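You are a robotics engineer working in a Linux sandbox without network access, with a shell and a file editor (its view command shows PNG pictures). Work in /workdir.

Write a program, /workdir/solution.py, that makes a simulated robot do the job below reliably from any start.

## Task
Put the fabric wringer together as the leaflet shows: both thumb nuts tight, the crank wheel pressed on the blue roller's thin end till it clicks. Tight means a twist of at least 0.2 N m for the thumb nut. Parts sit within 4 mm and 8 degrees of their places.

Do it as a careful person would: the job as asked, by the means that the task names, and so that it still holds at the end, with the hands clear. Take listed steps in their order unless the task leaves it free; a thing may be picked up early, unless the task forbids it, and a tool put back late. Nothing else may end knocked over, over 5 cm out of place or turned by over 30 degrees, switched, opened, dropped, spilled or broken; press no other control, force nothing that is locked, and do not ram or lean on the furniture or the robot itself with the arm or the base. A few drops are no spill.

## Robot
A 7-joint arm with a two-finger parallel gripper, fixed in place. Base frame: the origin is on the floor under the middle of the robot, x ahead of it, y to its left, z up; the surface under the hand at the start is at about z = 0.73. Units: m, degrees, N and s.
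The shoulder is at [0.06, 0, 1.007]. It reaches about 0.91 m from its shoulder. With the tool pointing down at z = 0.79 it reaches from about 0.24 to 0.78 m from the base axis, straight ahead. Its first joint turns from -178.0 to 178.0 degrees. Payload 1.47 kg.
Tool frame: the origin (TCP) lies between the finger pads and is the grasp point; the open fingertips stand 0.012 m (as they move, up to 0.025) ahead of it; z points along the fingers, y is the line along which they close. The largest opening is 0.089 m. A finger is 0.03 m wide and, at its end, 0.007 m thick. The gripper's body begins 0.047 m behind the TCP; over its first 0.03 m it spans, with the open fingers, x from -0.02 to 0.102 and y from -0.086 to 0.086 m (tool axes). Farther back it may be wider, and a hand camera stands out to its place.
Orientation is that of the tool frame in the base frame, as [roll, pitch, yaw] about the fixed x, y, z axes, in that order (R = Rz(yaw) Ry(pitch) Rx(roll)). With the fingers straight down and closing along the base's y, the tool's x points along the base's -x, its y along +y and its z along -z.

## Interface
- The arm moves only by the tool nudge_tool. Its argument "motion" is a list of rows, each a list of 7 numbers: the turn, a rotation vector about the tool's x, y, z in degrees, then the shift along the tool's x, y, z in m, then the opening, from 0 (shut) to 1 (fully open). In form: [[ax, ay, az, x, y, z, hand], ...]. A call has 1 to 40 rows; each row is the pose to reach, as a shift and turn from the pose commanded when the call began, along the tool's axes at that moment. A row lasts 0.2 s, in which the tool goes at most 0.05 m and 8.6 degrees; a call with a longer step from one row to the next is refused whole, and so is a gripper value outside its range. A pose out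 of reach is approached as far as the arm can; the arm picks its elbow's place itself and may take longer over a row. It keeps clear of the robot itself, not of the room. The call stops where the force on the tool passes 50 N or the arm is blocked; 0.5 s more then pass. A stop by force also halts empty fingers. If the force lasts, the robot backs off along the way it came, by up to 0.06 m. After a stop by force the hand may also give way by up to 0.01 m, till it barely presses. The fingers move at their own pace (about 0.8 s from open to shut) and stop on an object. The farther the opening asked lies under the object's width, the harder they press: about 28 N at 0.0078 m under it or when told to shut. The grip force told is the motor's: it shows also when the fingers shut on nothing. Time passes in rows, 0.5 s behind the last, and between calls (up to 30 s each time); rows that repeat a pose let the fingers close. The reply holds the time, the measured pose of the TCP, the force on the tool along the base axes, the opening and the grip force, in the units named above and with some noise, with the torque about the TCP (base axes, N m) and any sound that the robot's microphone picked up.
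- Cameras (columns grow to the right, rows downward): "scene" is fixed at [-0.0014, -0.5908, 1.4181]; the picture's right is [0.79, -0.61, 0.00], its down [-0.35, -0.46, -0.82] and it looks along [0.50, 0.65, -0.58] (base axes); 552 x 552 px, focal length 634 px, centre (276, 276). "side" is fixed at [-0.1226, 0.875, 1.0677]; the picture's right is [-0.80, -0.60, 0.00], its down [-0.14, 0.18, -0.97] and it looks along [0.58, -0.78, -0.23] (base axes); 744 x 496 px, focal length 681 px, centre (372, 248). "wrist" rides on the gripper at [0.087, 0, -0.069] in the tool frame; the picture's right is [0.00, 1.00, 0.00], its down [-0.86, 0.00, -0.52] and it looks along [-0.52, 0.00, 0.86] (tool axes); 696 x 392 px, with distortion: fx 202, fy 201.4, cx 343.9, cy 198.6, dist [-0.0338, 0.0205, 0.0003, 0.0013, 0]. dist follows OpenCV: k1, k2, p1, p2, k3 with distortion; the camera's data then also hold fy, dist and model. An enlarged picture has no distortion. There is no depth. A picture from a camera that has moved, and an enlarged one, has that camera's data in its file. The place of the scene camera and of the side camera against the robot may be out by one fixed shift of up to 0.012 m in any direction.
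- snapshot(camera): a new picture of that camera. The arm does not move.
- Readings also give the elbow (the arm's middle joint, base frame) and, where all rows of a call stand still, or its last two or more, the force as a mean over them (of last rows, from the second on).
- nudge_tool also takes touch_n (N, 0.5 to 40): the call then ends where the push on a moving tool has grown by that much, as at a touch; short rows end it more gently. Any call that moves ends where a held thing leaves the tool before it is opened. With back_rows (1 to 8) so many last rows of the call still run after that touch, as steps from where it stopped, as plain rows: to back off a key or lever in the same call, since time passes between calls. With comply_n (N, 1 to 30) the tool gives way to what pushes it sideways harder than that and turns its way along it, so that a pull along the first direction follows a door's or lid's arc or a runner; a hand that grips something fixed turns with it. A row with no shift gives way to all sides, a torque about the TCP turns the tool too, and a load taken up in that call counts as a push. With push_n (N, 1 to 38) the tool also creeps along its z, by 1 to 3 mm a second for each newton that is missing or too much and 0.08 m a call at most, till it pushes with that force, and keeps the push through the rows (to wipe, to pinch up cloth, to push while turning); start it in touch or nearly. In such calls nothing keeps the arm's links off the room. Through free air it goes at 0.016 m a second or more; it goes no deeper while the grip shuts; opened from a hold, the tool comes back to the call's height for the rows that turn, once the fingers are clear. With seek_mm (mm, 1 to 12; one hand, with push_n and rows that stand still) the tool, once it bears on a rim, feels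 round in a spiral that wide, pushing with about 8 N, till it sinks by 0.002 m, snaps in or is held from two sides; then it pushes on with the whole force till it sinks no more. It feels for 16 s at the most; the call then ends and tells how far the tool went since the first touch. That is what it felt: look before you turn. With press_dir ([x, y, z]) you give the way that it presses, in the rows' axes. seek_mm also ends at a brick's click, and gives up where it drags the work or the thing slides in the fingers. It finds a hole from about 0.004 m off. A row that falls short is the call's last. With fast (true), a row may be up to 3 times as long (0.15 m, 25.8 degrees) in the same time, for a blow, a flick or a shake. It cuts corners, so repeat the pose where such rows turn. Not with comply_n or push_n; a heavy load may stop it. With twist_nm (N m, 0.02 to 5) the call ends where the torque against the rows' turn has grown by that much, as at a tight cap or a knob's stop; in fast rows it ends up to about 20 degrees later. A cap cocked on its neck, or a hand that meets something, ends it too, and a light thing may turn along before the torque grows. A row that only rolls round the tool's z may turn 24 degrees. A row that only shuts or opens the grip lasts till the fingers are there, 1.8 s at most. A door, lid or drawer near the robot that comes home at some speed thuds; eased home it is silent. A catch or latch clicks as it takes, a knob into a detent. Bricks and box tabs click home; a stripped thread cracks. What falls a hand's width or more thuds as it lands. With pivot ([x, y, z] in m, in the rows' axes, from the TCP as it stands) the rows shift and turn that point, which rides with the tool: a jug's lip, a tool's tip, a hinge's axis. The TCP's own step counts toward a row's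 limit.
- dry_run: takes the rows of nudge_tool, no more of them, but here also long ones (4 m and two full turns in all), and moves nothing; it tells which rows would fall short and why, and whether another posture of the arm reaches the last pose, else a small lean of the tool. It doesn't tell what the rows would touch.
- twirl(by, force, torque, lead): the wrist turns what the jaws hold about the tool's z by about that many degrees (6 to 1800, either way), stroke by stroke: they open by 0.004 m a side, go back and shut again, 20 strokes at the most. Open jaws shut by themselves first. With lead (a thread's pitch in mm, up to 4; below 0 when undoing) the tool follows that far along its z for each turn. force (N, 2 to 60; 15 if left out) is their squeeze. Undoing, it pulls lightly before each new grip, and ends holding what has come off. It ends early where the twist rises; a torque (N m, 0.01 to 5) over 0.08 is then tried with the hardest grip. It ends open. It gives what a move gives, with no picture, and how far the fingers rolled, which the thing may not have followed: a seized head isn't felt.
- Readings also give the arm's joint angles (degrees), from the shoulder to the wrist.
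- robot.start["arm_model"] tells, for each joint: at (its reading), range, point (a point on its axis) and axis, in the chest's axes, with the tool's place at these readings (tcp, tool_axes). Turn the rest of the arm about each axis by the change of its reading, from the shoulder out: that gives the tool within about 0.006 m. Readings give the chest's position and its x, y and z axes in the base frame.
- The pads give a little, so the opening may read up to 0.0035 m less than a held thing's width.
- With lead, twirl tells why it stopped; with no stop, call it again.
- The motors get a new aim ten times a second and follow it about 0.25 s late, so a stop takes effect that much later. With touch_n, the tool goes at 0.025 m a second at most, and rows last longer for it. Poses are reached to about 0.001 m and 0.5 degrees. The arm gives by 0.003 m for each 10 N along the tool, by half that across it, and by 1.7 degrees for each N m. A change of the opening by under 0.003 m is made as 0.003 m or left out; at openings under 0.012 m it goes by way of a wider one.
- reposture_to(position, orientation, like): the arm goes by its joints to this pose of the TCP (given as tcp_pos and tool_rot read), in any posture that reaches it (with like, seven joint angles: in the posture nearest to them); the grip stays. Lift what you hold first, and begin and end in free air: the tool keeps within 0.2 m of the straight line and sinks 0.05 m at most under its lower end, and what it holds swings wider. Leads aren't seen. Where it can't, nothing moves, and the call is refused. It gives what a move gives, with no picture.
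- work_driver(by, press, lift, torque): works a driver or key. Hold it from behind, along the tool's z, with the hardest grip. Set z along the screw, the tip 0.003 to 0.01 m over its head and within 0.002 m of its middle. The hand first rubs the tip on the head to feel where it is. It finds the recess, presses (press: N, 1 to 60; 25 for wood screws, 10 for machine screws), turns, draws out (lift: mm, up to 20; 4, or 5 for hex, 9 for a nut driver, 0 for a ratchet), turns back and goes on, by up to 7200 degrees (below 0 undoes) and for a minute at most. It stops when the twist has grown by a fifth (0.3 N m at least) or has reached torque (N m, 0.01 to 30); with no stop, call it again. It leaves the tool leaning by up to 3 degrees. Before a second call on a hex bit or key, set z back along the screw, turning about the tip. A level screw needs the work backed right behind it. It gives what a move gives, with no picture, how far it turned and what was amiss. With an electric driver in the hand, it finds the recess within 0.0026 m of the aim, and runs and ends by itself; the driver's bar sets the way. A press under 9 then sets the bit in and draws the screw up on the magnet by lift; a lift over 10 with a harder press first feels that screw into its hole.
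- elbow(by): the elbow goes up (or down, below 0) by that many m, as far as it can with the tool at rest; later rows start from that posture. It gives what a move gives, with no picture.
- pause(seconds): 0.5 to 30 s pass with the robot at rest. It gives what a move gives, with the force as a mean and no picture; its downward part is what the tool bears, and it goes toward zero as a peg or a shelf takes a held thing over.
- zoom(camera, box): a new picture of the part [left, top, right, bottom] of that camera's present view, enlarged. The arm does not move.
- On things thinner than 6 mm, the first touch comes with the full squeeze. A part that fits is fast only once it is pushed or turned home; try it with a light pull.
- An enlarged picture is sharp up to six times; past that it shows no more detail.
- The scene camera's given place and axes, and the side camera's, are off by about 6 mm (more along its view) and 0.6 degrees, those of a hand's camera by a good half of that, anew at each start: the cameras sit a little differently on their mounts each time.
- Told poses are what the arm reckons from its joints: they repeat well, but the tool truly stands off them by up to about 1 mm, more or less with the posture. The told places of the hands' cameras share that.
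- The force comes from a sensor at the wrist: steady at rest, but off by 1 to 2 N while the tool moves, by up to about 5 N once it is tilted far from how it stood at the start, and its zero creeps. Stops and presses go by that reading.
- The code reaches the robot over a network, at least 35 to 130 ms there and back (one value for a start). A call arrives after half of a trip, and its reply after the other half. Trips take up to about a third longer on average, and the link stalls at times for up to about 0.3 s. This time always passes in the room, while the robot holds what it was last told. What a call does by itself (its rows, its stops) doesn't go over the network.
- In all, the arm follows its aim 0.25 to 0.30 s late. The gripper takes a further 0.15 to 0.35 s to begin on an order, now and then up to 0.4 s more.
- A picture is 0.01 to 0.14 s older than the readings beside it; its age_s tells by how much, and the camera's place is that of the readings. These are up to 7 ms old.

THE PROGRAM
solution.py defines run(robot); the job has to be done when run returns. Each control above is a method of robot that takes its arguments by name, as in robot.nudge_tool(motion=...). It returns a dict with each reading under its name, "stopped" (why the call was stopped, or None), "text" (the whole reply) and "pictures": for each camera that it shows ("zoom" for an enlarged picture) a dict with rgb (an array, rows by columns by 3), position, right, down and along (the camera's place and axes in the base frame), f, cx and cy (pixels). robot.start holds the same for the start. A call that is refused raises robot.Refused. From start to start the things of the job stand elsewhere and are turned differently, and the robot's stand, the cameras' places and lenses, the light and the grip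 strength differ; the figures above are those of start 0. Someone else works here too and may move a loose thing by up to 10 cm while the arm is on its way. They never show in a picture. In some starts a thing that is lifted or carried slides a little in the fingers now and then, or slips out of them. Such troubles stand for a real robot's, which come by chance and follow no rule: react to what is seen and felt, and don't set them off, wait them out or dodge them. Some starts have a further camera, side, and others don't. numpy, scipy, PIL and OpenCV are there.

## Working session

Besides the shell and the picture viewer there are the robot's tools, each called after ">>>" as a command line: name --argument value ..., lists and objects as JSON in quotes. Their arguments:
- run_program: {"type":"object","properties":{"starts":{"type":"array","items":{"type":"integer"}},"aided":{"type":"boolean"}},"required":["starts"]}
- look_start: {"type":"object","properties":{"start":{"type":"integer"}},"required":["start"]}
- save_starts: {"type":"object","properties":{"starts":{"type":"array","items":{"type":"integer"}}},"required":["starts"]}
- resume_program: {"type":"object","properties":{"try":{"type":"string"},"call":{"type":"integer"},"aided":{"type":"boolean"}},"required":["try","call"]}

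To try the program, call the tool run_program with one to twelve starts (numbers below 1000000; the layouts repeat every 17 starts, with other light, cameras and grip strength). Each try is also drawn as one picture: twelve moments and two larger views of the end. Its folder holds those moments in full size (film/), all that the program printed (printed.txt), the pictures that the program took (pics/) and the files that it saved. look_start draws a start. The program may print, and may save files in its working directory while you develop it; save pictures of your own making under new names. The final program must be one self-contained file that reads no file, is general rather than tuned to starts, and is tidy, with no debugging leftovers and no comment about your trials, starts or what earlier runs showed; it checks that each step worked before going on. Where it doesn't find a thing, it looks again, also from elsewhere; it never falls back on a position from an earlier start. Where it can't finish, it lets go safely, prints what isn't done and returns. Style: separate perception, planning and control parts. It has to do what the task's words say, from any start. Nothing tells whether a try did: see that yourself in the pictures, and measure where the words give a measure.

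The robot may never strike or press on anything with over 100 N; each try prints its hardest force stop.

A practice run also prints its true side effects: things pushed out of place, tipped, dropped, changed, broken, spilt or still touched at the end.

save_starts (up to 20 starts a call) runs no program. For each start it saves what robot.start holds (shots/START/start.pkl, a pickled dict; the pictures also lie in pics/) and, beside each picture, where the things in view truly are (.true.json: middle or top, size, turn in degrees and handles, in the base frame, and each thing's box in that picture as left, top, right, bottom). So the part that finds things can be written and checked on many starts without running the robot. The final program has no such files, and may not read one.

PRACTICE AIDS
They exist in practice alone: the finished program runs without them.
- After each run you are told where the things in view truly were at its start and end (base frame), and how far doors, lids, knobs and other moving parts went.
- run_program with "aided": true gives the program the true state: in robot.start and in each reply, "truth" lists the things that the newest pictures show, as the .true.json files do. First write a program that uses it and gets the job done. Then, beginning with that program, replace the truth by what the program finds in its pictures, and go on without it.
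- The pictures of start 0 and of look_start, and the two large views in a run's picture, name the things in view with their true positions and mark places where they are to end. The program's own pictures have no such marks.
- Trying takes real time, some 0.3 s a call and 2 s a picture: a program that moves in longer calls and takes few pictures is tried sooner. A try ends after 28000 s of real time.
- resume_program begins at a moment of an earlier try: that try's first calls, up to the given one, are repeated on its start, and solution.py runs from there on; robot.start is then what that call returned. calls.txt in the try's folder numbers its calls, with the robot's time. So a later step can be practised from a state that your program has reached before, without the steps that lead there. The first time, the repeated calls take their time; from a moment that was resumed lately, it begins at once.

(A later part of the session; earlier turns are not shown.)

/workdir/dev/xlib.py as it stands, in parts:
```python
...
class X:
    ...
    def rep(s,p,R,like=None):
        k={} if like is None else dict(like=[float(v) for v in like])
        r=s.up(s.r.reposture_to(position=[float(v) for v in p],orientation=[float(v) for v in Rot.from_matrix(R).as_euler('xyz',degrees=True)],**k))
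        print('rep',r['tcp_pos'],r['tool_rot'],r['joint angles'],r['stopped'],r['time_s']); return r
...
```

View /workdir/dev/m.png

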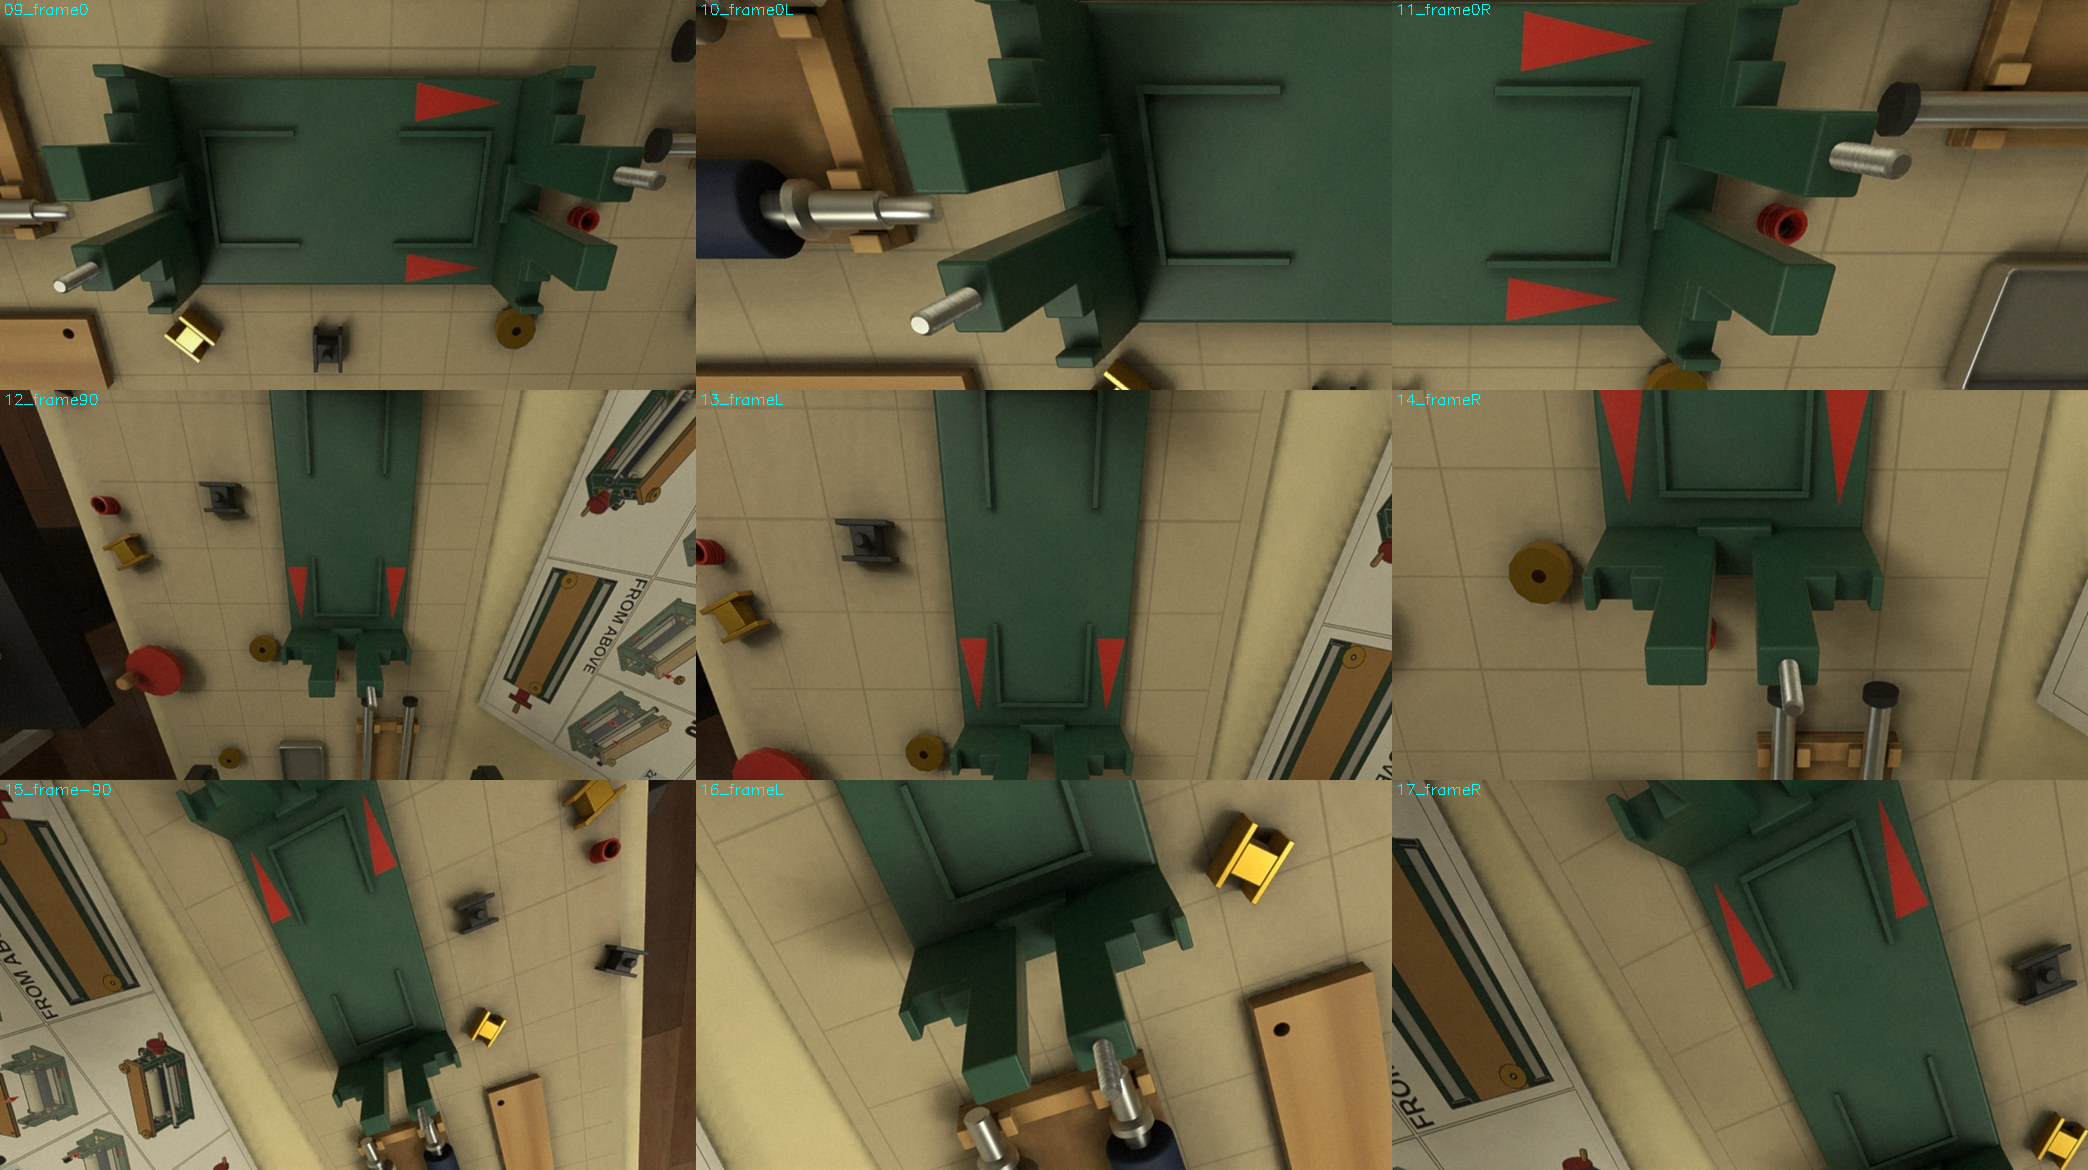

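View /workdir/dev/m2.png

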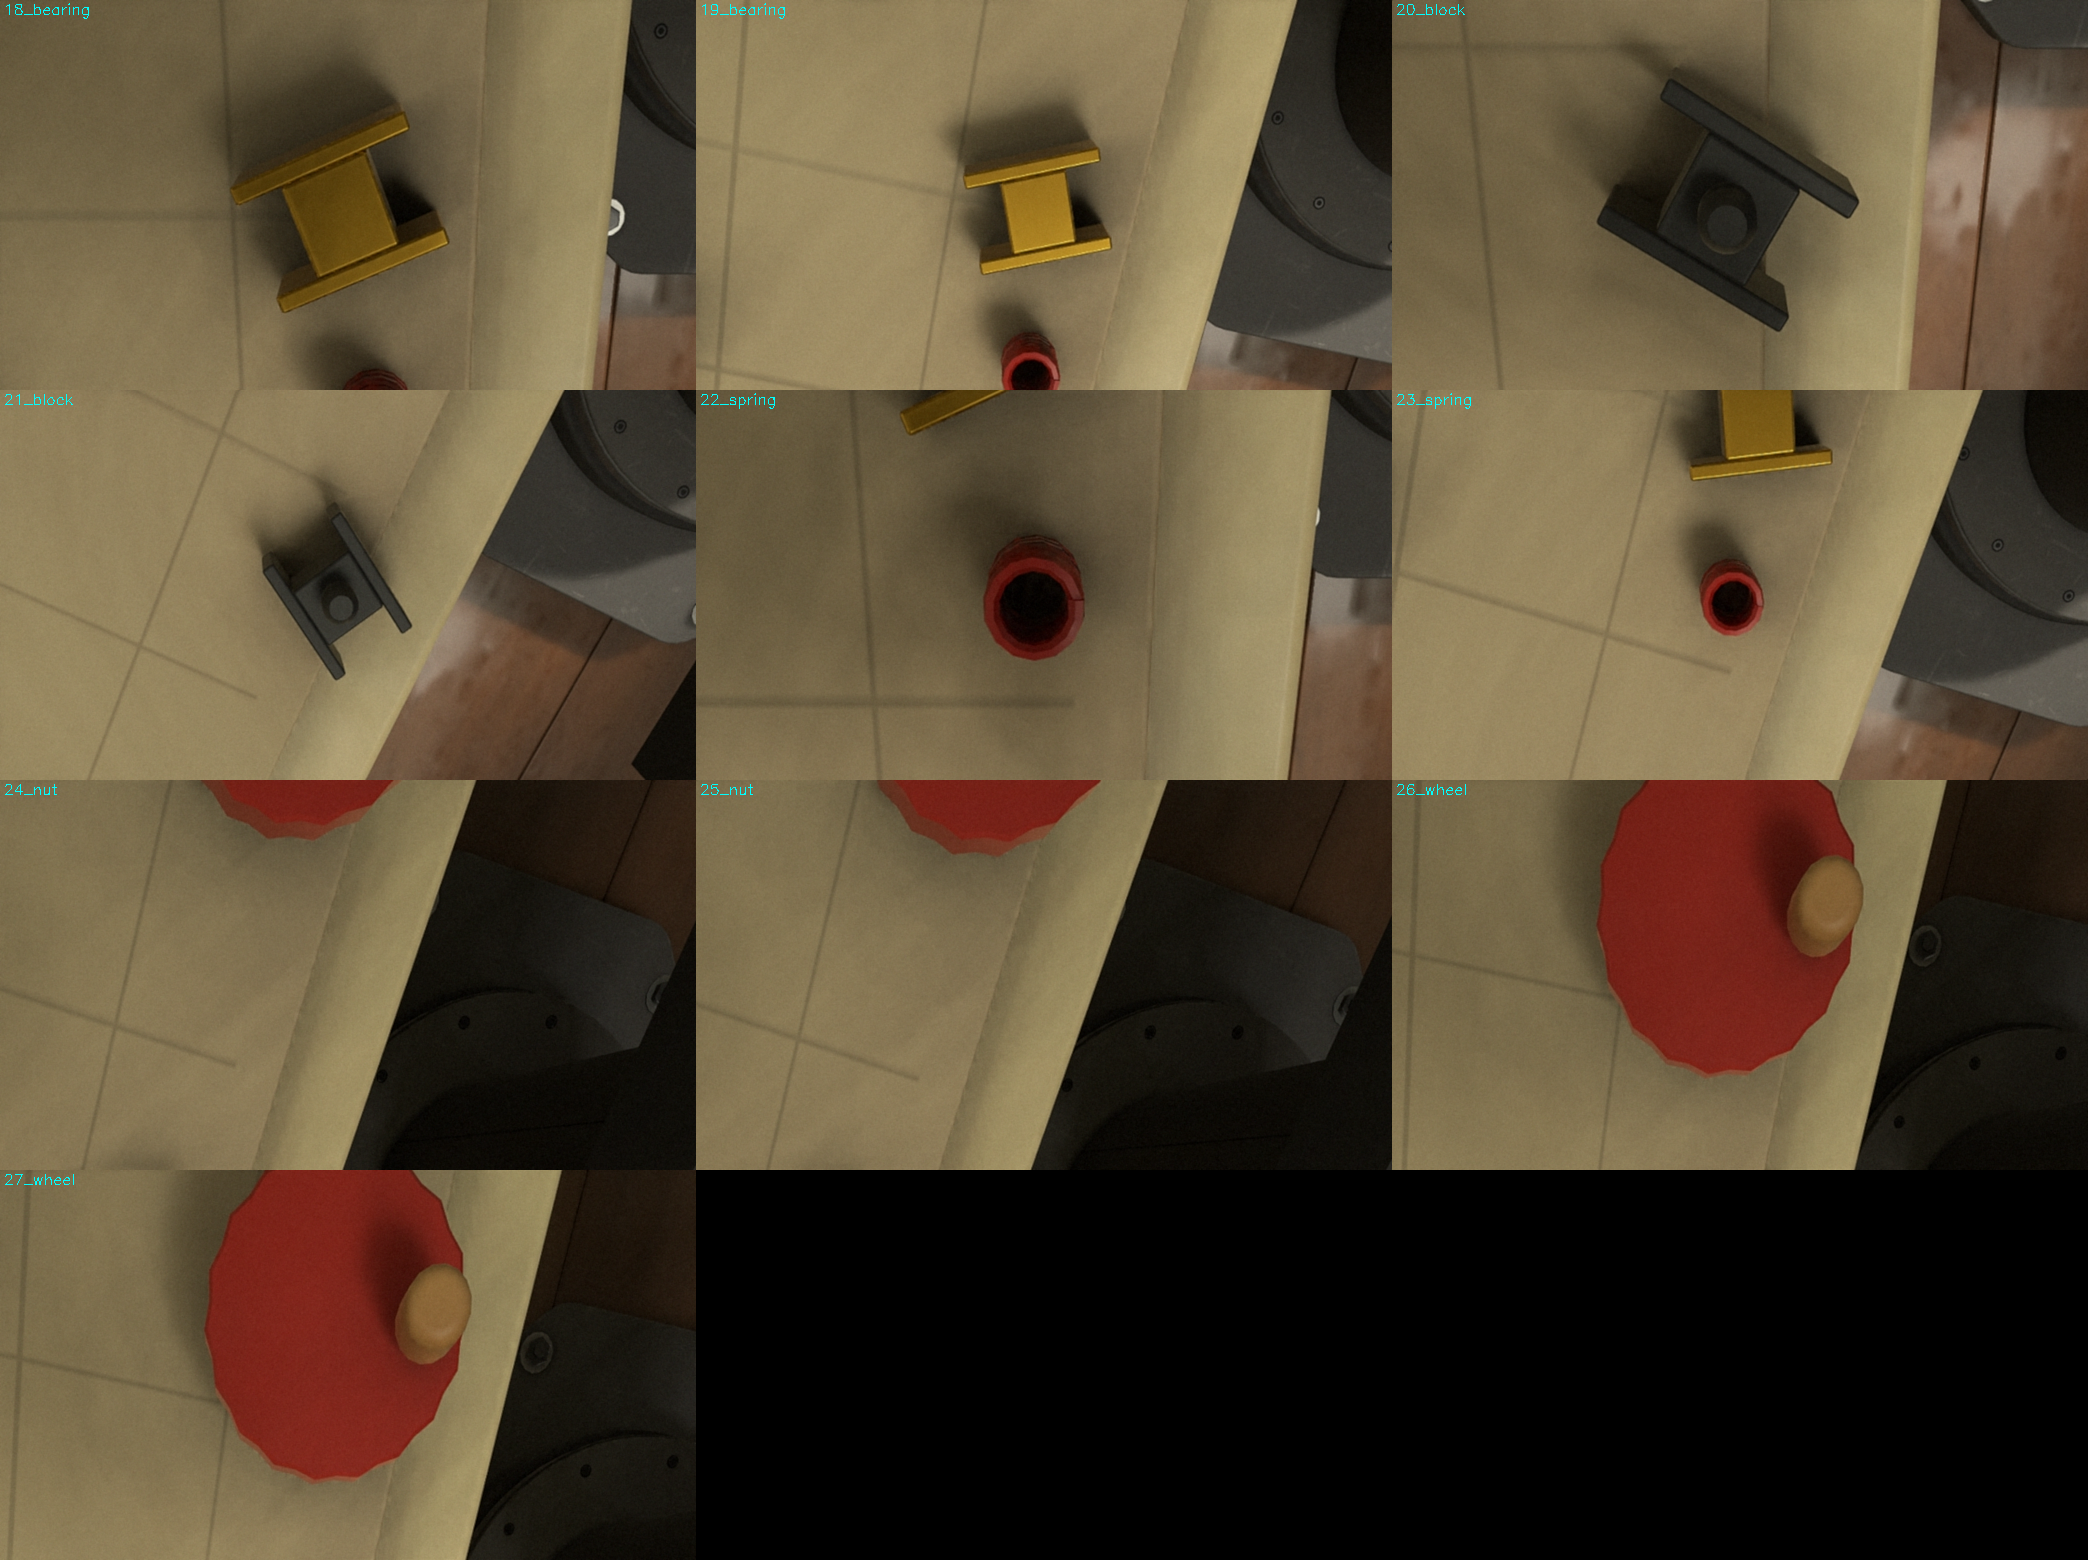

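View /workdir/dev/m3.png

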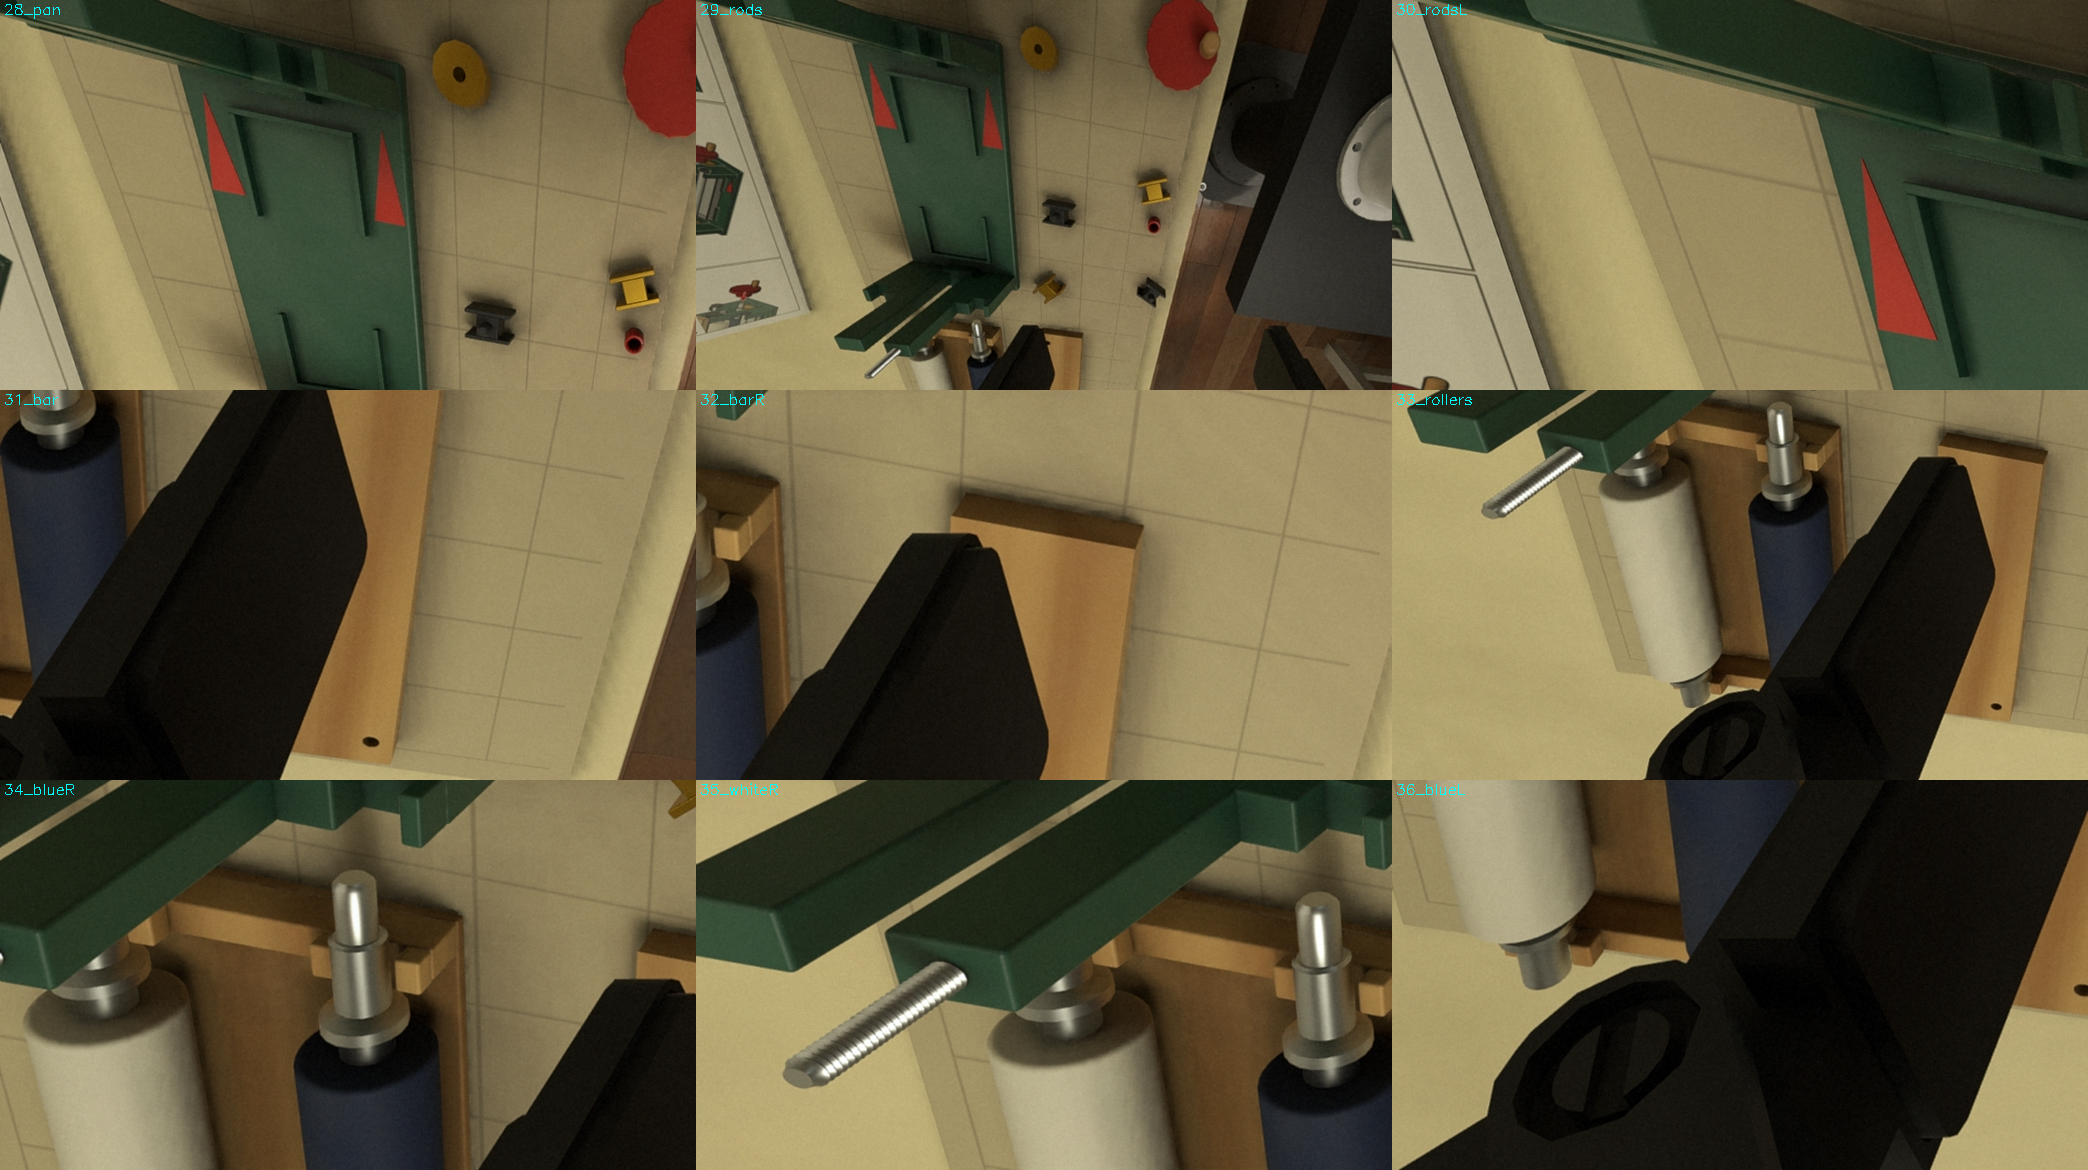

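View /workdir/dev/m4.png

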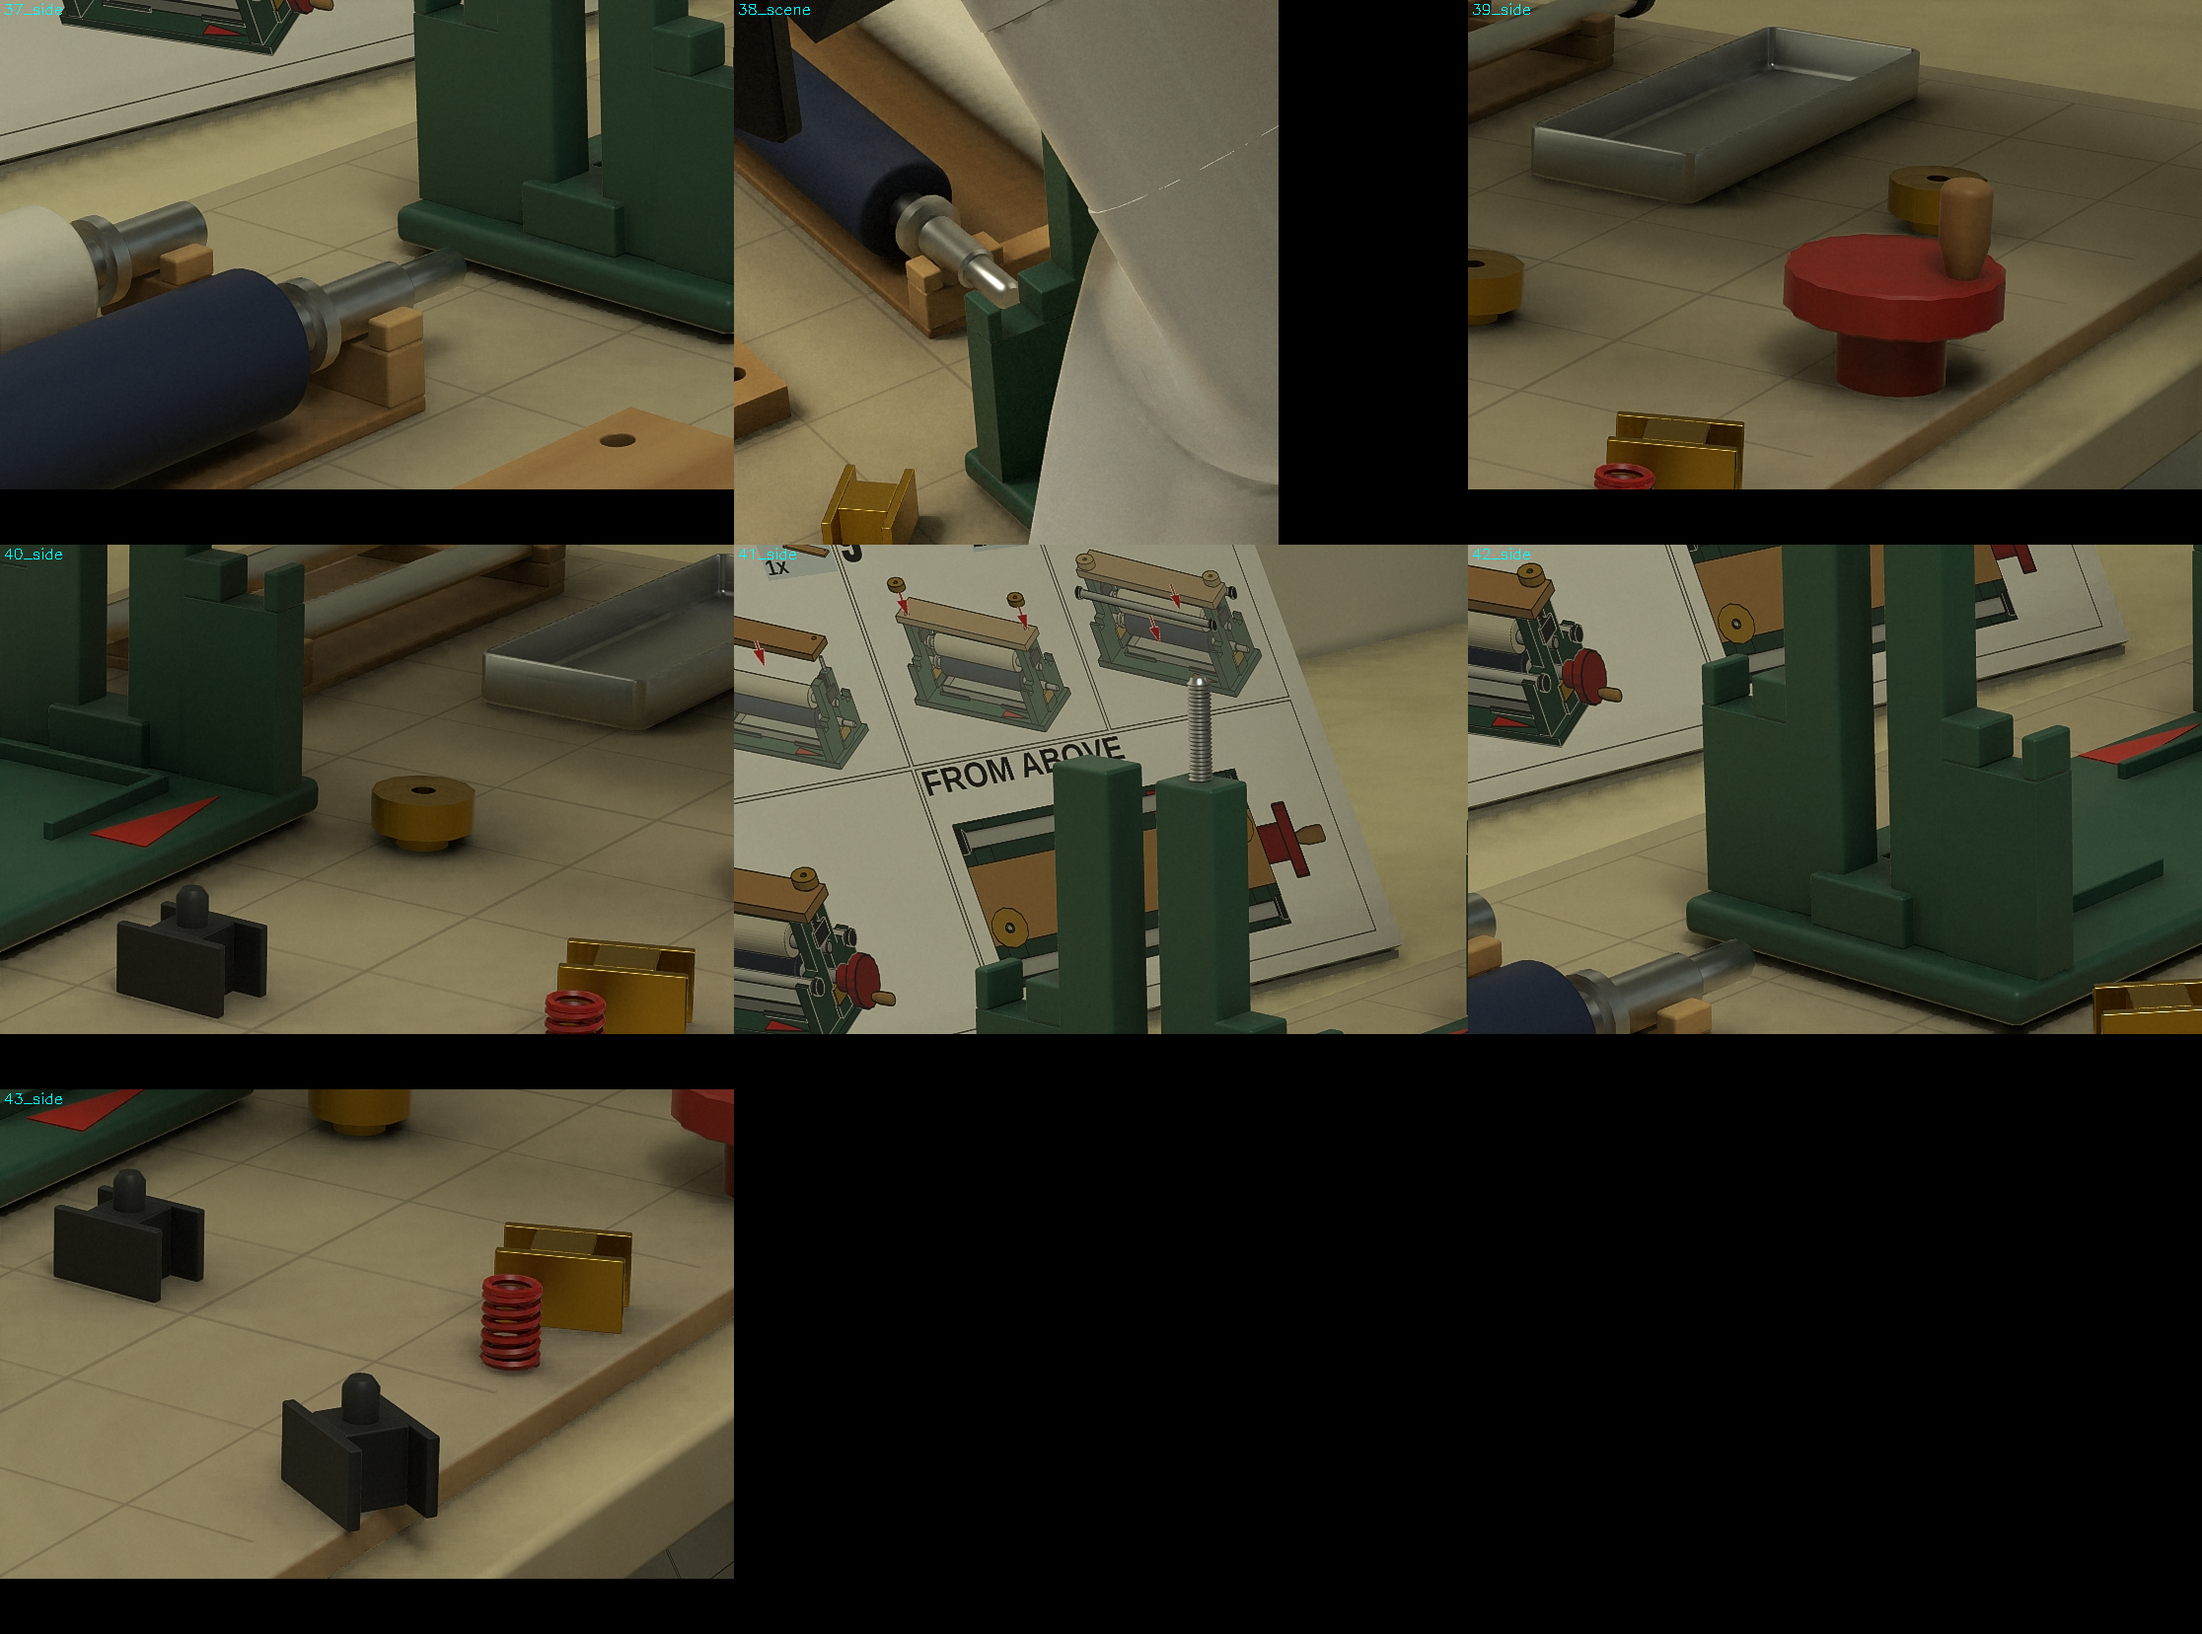

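```bash
mkdir -p /workdir/src; cd /workdir; cat > src/00_head.py <<'E'
"""Assembles the fabric wringer in the order of its leaflet.

Sections: geometry (poses, solids, the parts' drawings), perception (cameras, finding and
fitting parts), planning (arm model, clearance, choice of grips), control (moves and guarded
moves) and the job itself.  Lengths are in metres unless a table says millimetres.
"""
import itertools
import math

import cv2
import numpy as np
from scipy import ndimage
from scipy.spatial.transform import Rotation

MM = 0.001
X, Y, Z = np.eye(3)


E
cat > src/10_geom.py <<'E'
# ======================================================================================
# Geometry
# ======================================================================================

def turn(axis, degrees):
    """Rotation matrix about an axis."""
    x, y, z = unit(axis)
    cross = np.array([[0, -z, y], [z, 0, -x], [-y, x, 0]])
    angle = math.radians(degrees)
    return np.eye(3) + math.sin(angle) * cross + (1 - math.cos(angle)) * cross @ cross


def unit(v):
    v = np.asarray(v, float)
    return v / max(np.linalg.norm(v), 1e-12)


def pose(position=(0, 0, 0), rotation=None):
    """4 x 4 pose from a position and a rotation matrix."""
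    result = np.eye(4)
    result[:3, 3] = position
    if rotation is not None:
        result[:3, :3] = rotation
    return result


def spin(axis, degrees):
    """Pose that only turns."""
    return pose(rotation=turn(axis, degrees))


def inverse(p):
    return pose(-p[:3, :3].T @ p[:3, 3], p[:3, :3].T)


def apply(p, points):
    return np.asarray(points, float) @ p[:3, :3].T + p[:3, 3]


def shifted(p, offset):
    """The pose moved by an offset along the base axes."""
    return pose(p[:3, 3] + offset, p[:3, :3])


def twist(values):
    """Small pose from a shift (m) and a rotation vector (radians)."""
    angle = np.linalg.norm(values[3:])
    return pose(values[:3], turn(values[3:], math.degrees(angle)) if angle > 0 else None)


def rotation_vector(rotation):
    return Rotation.from_matrix(rotation).as_rotvec(degrees=True)


def angle_between(a, b):
    return math.degrees(math.acos(np.clip(unit(a) @ unit(b), -1, 1)))


def heading(v):
    return math.degrees(math.atan2(v[1], v[0]))


def wrap(degrees):
    return (degrees + 180) % 360 - 180


def gap_between(a, b):
    """Distance (m) and angle (degrees) between two poses."""
    return (np.linalg.norm(a[:3, 3] - b[:3, 3]),
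            np.linalg.norm(rotation_vector(a[:3, :3].T @ b[:3, :3])))


def aligning(a, b):
    """The least rotation that takes direction a to direction b."""
    axis = np.cross(a, b)
    if np.linalg.norm(axis) < 1e-9:
        axis = np.cross(a, X if abs(unit(a)[0]) < 0.9 else Y)
    return turn(axis, angle_between(a, b))


class Solid:
    """A body made of boxes and of cylinders along its z, with flat marks drawn on it.

    All in millimetres: a box is (x0, x1, y0, y1, z0, z1), a cylinder (x, y, radius, z0, z1),
    a line two points, a ring (x, y, radius, z).  Plain boxes and cylinders take up room but
    have no edges worth looking for.
    """

    def __init__(self, boxes=(), cylinders=(), lines=(), rings=(), plain_boxes=(),
                 plain_cylinders=()):
        corners = np.array([*boxes, *plain_boxes], float).reshape(-1, 3, 2) * MM
        self.low, self.high = corners.min(axis=2), corners.max(axis=2)
        self.cylinders = np.array([*cylinders, *plain_cylinders], float).reshape(-1, 5) * MM
        self.cylinders[:, 3:].sort(axis=1)
        self.edged_boxes, self.edged_cylinders = len(boxes), len(cylinders)
        self.lines = np.array(lines, float).reshape(-1, 2, 3) * MM
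        self.rings = np.array(rings, float).reshape(-1, 4) * MM
        c = self.cylinders
        lows = np.vstack([self.low, np.c_[c[:, :2] - c[:, 2:3], c[:, 3]]])
        highs = np.vstack([self.high, np.c_[c[:, :2] + c[:, 2:3], c[:, 4]]])
        self.bounds = np.array([lows.min(axis=0), highs.max(axis=0)])
        self.middle = self.bounds.mean(axis=0)
        self.radius = np.linalg.norm(self.bounds[1] - self.middle)

    def corners(self):
        return np.array(list(itertools.product(*self.bounds.T)))

    def cast(self, eye, rays):
        """Depth along each ray to the first face that it hits, and a code for that face."""
        depth = np.full(len(rays), np.inf)
        face = np.full(len(rays), -1)
        rays = np.where(np.abs(rays) < 1e-12, 1e-12, rays)
        for low, high in zip(self.low, self.high):
            a, b = (low - eye) / rays, (high - eye) / rays
            near = np.minimum(a, b)
            enter = near.max(axis=1)
            hit = (enter < np.maximum(a, b).min(axis=1)) & (enter > 0) & (enter < depth)
            depth[hit], face[hit] = enter[hit], near[hit].argmax(axis=1)
        flat = (rays[:, :2] ** 2).sum(axis=1)
        for x, y, radius, z0, z1 in self.cylinders:
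            offset = eye[:2] - (x, y)
            half = rays[:, :2] @ offset / flat
            square = half ** 2 - (offset @ offset - radius ** 2) / flat
            root = np.sqrt(np.maximum(square, 0))
            a, b = (z0 - eye[2]) / rays[:, 2], (z1 - eye[2]) / rays[:, 2]
            side, cap = -half - root, np.minimum(a, b)
            enter = np.maximum(side, cap)
            hit = ((square > 0) & (enter < np.minimum(root - half, np.maximum(a, b)))
                   & (enter > 0) & (enter < depth))
            depth[hit], face[hit] = enter[hit], np.where(side > cap, 3, 2)[hit]
        return depth, face

    def distance(self, points):
        """Signed distance of each point from the body."""
        best = np.full(len(points), np.inf)
        for low, high in zip(self.low, self.high):
            out = np.maximum(low - points, points - high)
            best = np.minimum(best, np.linalg.norm(np.maximum(out, 0), axis=1)
                              + np.minimum(out.max(axis=1), 0))
        for x, y, radius, z0, z1 in self.cylinders:
            a = np.hypot(points[:, 0] - x, points[:, 1] - y) - radius
            b = np.maximum(z0 - points[:, 2], points[:, 2] - z1)
            best = np.minimum(best, np.hypot(np.maximum(a, 0), np.maximum(b, 0))
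                              + np.minimum(np.maximum(a, b), 0))
        return best

    def edges(self, eye, step):
        """Points and tangents of all edges and contours, and which of them are flat marks."""
        segments, circles = [], []
        for low, high in zip(self.low[:self.edged_boxes], self.high):
            for axis, picks in itertools.product(range(3), itertools.product((0, 1), repeat=2)):
                start = np.where(np.insert(picks, axis, 0), high, low)
                segments.append((start, np.where(np.arange(3) == axis, high, start), False))
        for x, y, radius, z0, z1 in self.cylinders[:self.edged_cylinders]:
            circles += [(x, y, radius, z0, False), (x, y, radius, z1, False)]
            away = math.hypot(eye[0] - x, eye[1] - y)
            for sign in (-1, 1) if away > radius else ():
                a = math.atan2(eye[1] - y, eye[0] - x) + sign * math.acos(radius / away)
                at = (x + radius * math.cos(a), y + radius * math.sin(a))
                segments.append((np.array([*at, z0]), np.array([*at, z1]), False))
        segments += [(a, b, True) for a, b in self.lines]
        circles += [(*ring, True) for ring in self.rings]
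        points, tangents, marks = [], [], []
        for a, b, mark in segments:
            count = max(1, round(np.linalg.norm(b - a) / step))
            points.append(a + np.outer((np.arange(count) + 0.5) / count, b - a))
            tangents.append(np.tile(unit(b - a), (count, 1)))
            marks.append(np.full(count, mark))
        for x, y, radius, z, mark in circles:
            count = max(12, round(2 * math.pi * radius / step))
            a = np.arange(count) * 2 * math.pi / count
            points.append(np.c_[x + radius * np.cos(a), y + radius * np.sin(a), np.full(count, z)])
            tangents.append(np.c_[-np.sin(a), np.cos(a), np.zeros(count)])
            marks.append(np.full(count, mark))
        return np.vstack(points), np.vstack(tangents), np.concatenate(marks)

    def skin(self, step):
        """Points spread over the surface."""
        def steps(a, b):
            return np.linspace(a, b, max(2, math.ceil((b - a) / step) + 1))

        points = []
        for low, high in zip(self.low, self.high):
            grid = np.stack(np.meshgrid(*map(steps, low, high)), axis=-1).reshape(-1, 3)
            points.append(grid[(np.isclose(grid, low) | np.isclose(grid, high)).any(axis=1)])
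        for x, y, radius, z0, z1 in self.cylinders:
            loops = [(radius, z) for z in steps(z0, z1)]
            loops += [(r, z) for r in steps(0, radius)[:-1] for z in (z0, z1)]
            for r, z in loops:
                a = steps(0, 2 * math.pi * r)[1:] / max(r, 1e-9)
                points.append(np.c_[x + r * np.cos(a), y + r * np.sin(a), np.full(len(a), z)])
        points = np.vstack(points)
        return points[self.distance(points) > -0.2 * MM]


E
cat > dev/meas.py <<'E'
"""dev: fit dimensions + poses on stored pictures"""
import pickle,sys
exec(open('/workdir/src/00_head.py').read()+open('/workdir/src/10_geom.py').read())
class V:
    def __init__(s,z,tool=None,kind='wrist'):
        s.rgb=z['rgb']; s.f=z['f']; s.c=np.array([z['cx'],z['cy']]); s.kind=kind; s.tool=tool
        R=np.array([z['right'],z['down'],z['along']]).T; u,_,vt=np.linalg.svd(R)
        s.told=pose(z['position'],u@vt)
        s.img=cv2.GaussianBlur(np.log(s.rgb.astype(np.float32)+25),(0,0),0.8)
    def proj(s,P): return s.c+s.f*P[:,:2]/P[:,2:]
def samples(solid,C,v,step,occ=()):
    eye=inverse(C)[:3,3]
    P,T,M=solid.edges(eye,step)
    ray=P-eye; d=np.linalg.norm(ray,axis=1); side=np.cross(ray,T); side/=np.linalg.norm(side,axis=1)[:,None]+1e-12
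    r1=(ray+side*2e-5)/d[:,None]; r2=(ray-side*2e-5)/d[:,None]
    d1,f1=solid.cast(eye,r1); d2,f2=solid.cast(eye,r2)
    tol=0.0008
    ok=(np.minimum(d1,d2)>d-tol)&(M|(f1!=f2)|(np.abs(np.minimum(d1,9)-np.minimum(d2,9))>tol))
    Pc=apply(C,P); u=v.proj(Pc); H,W=v.rgb.shape[:2]
    ok&=(Pc[:,2]>0.01)&(u[:,0]>5)&(u[:,1]>5)&(u[:,0]<W-5)&(u[:,1]<H-5)
    t=v.proj(apply(C,P+T*1e-4))-u; tl=np.linalg.norm(t,axis=1); t/=tl[:,None]+1e-12
    ok&=tl>0.15*v.f*1e-4/np.abs(Pc[:,2])
    return P,u,np.c_[-t[:,1],t[:,0]],ok,np.isinf(d1)|np.isinf(d2)
def search(v,u,n,L):
    s=np.arange(-L-1,L+1.01,0.5); t=np.c_[n[:,1],-n[:,0]]
    pr=0
    for k in (-1.5,0,1.5):
        q=(u[:,None]+s[None,:,None]*n[:,None]+k*t[:,None]-0.5).astype(np.float32)
        pr=pr+cv2.remap(v.img,q[...,0],q[...,1],cv2.INTER_LINEAR,borderMode=cv2.BORDER_REPLICATE)/3
    g=np.linalg.norm(pr[:,2:]-pr[:,:-2],axis=2); s=s[1:-1]
    pk=(g[:,1:-1]>=g[:,2:])&(g[:,1:-1]>g[:,:-2])
    sc=np.where(pk,np.sqrt(g[:,1:-1])*np.exp(-(s[1:-1]/L)**2),0); i=sc.argmax(1)+1; r=np.arange(len(u))
    a,b,c=g[r,i-1],g[r,i],g[r,i+1]
    return s[i]+0.25*(a-c)/np.minimum(a-2*b+c,-1e-9),np.where(sc.max(1)>0,b,0)
def fit(items,x0,sig,Ls=(20,12,8,5,3,3,2),step=0.0015,g0=0.08):
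    """items: list of (view, fn(x)->(solid,C)); x dict; sig dict of prior sigmas"""
    keys=list(sig); x=dict(x0)
    for L in Ls:
        obs=[]
        for v,fn in items:
            so,C=fn(x); P,u,n,ok,sil=samples(so,C,v,step)
            if ok.sum()<3: continue
            s,g=search(v,u[ok],n[ok],L)
            J=np.zeros((ok.sum(),len(keys)))
            for j,k in enumerate(keys):
                y=dict(x); h=sig[k]*1e-4; y[k]+=h; so2,C2=fn(y)
                if so2 is so: P2=P
                else: P2=so2.edges(inverse(C)[:3,3],step)[0]
                if len(P2)!=len(P):
                    y[k]-=2*h; h=-h; so2,C2=fn(y); P2=so2.edges(inverse(C)[:3,3],step)[0]
                    if len(P2)!=len(P): continue
                J[:,j]=((v.proj(apply(C2,P2[ok]))-u[ok])*n[ok]).sum(1)/h*sig[k]
            obs.append((J,s,np.clip(g/g0,0,1)**2))
        J,s,w0=[np.concatenate(a) for a in zip(*obs)]
        pr=np.array([(x[k]-x0[k])/sig[k] for k in keys]); dx=np.zeros(len(keys))
        for it in range(8):
            r=s-J@dx; w=w0/(1+(r/(L/4+0.2))**2)**2/(1+L/2)**2
            A=J.T@(J*w[:,None])+np.eye(len(keys)); dx=np.linalg.solve(A,J.T@(w*s)-pr)
        for k,d in zip(keys,dx): x[k]+=d*sig[k]
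    sd=np.sqrt(np.diag(np.linalg.inv(A)))
    print('n',len(s),'medres',np.median(np.abs(r)).round(2),' '.join(f'{k}={x[k]:.2f}~{e*sig[k]:.2f}' for k,e in zip(keys,sd)))
    return x
def draw(items,x,out,cols=3,step=0.0015,sc=1):
    ims={}
    for v,fn in items:
        im=ims.setdefault(id(v),cv2.resize(np.clip(v.rgb[:,:,::-1]*1.3,0,255).astype(np.uint8),None,fx=sc,fy=sc))
        so,C=fn(x); P,u,n,ok,sil=samples(so,C,v,step)
        for p in u[ok]: im[int(p[1]*sc),int(p[0]*sc)]=(255,0,255); im[int(p[1]*sc),int(p[0]*sc)-1]=(255,255,255)
    ims=list(ims.values()); H=max(i.shape[0] for i in ims); W=max(i.shape[1] for i in ims)
    M=np.zeros(((len(ims)+cols-1)//cols*H,cols*W,3),np.uint8)
    for k,i in enumerate(ims): M[k//cols*H:k//cols*H+i.shape[0],k%cols*W:k%cols*W+i.shape[1]]=i
    cv2.imwrite(out,M)
def tw(x,p): return twist(np.array([x.get(p+k,0)*MM for k in 'xyz']+[math.radians(x.get(p+k,0)) for k in 'abc']))
def six(p,t,r): return {**{p+k:t for k in 'xyz'},**{p+k:r for k in 'abc'}}
def cache(fn,keys):
    memo={}
    def g(x):
        k=tuple(x[k] for k in keys)
        if k not in memo: memo[k]=fn(x)
        return memo[k]
    return g
def load(path):
    return [V(z,pose(p,R),'fixed' if z['rgb'].shape[1]!=696 else 'wrist') for n,p,R,z in pickle.load(open(path,'rb'))]
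E
cat > dev/m_frame.py <<'E'
exec(open('/workdir/dev/meas.py').read())
L=load('/workdir/runs/005_start0/log.pkl')
import json
for i in (7,9):
    z=json.load(open(f'/workdir/runs/002_start0/pics/{i:03d}_zoom.json')); z['rgb']=cv2.imread(f'/workdir/runs/002_start0/pics/{i:03d}_zoom.png')[:,:,::-1].copy(); L.append(V(z))
D=dict(ci=101,co=115,s=8,po=27,top=136,st=37,sh=69,sz=79,li=50,lo=56,lz=79,bz=10,sx=108,sy=17.5,stop=160,pi=98,pO=118,py=15,pz=22,fx=81,fy=29,ft=3,fe=30,fz=15,ax0=39,ax1=86,ay0=35,ay1=55)
def frame(d):
    b=[];c=[];l=[]
    for e in (-1,1):
        for s in (-1,1):
            b+=[(e*d['ci'],e*d['co'],s*d['s'],s*d['po'],d['bz'],d['top']),(e*d['ci'],e*d['co'],s*d['po'],s*d['lo'],d['bz'],d['sh']),(e*d['ci'],e*d['co'],s*d['po'],s*d['st'],d['sh'],d['sz']),(e*d['ci'],e*d['co'],s*d['li'],s*d['lo'],d['sh'],d['lz'])]
            b+=[(e*d['fe'],e*d['fx'],s*d['fy'],s*(d['fy']+d['ft']),d['bz'],d['fz'])]
        b+=[(e*d['pi'],e*d['pO'],-d['py'],d['py'],d['bz'],d['pz']),(e*d['fx'],e*(d['fx']+d['ft']),-d['fy']-d['ft'],d['fy']+d['ft'],d['bz'],d['fz'])]
        c+=[(e*d['sx'],e*d['sy'],3,d['top'],d['stop'])]
        t=[(d['ax0'],e*d['ay0'],d['bz']+.3),(d['ax0'],e*d['ay1'],d['bz']+.3),(d['ax1'],e*(d['ay0']+d['ay1'])/2,d['bz']+.3)]
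        l+=[(t[i],t[i-1]) for i in range(3)]
    return Solid(b,c,l,plain_boxes=[(-121,121,-58,58,0,d['bz'])])
fr=cache(frame,list(D))
F0=pose([0.499,0.102,0.739],turn(Z,-90))
def item(i,p): 
    v=L[i]; return v,lambda x:(fr(x),inverse(v.told@tw(x,p)@tw(x,f'v{i}'))@F0@tw(x,'F'))
items=[item(i,'w') for i in (9,10,11,12,13,14,15,16,17,28)]+[item(i,'S') for i in (41,42,40,44)]+[item(45,'C')]
sig={**six('w',3,.4),**six('S',6,.6),**six('C',6,.6),'Fx':.3,'Fy':.3,'Fc':.3}
x={**D,**{k:0 for k in sig}}
x=fit(items,x,sig,Ls=(40,30,30,20,12,8,5),step=0.003)
draw(items,x,'/workdir/dev/m0.png')
sig.update({k:2 for k in D}); 
x=fit(items,x,sig,Ls=(10,8,5,4,3,3,2,2),step=0.002)
draw([items[i] for i in (1,2,5,7,10,11,12,13,14)],x,'/workdir/dev/m.png')
pickle.dump(x,open('/workdir/dev/x_frame.pkl','wb'))
E
time python3 dev/m_frame.py
```

```text
n 10795 medres 1.08 wx=1.96~0.30 wy=-3.17~0.25 wz=-0.55~0.19 wa=-0.12~0.05 wb=-0.16~0.05 wc=0.32~0.05 Sx=2.46~1.88 Sy=3.72~1.40 Sz=2.63~1.39 Sa=0.34~0.08 Sb=-0.47~0.11 Sc=-0.42~0.09 Cx=8.01~1.97 Cy=-7.09~2.28 Cz=-11.28~1.86 Ca=-0.27~0.12 Cb=-0.12~0.11 Cc=-0.32~0.11 Fx=0.21~0.06 Fy=-0.32~0.05 Fc=-0.66~0.05
n 15724 medres 0.51 wx=1.70~0.14 wy=-0.13~0.37 wz=-2.37~0.59 wa=0.21~0.03 wb=0.13~0.02 wc=-0.14~0.02 Sx=11.86~1.31 Sy=9.65~1.09 Sz=23.59~1.11 Sa=0.70~0.05 Sb=-0.98~0.07 Sc=-0.53~0.05 Cx=2.56~0.97 Cy=-8.69~1.37 Cz=-13.46~1.07 Ca=-0.38~0.07 Cb=0.16~0.05 Cc=0.17~0.05 Fx=0.25~0.03 Fy=-0.47~0.02 Fc=-0.06~0.03 ci=98.71~0.06 co=111.50~0.09 s=8.14~0.03 po=26.68~0.05 top=132.64~0.68 st=38.17~0.11 sh=69.65~0.69 sz=78.27~0.70 li=51.63~0.09 lo=56.90~0.06 lz=78.97~0.69 bz=12.07~0.68 sx=108.35~0.18 sy=17.55~0.09 stop=159.02~0.71 pi=98.16~0.10 pO=116.37~0.16 py=16.28~0.17 pz=23.66~0.70 fx=81.17~0.05 fy=29.31~0.04 ft=2.74~0.05 fe=30.34~0.18 fz=16.85~0.69 ax0=39.66~0.10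 ax1=89.38~0.56 ay0=36.37~0.12 ay1=55.40~0.12
real	0m37.178s
user	0m38.707s
sys	0m0.356s
```

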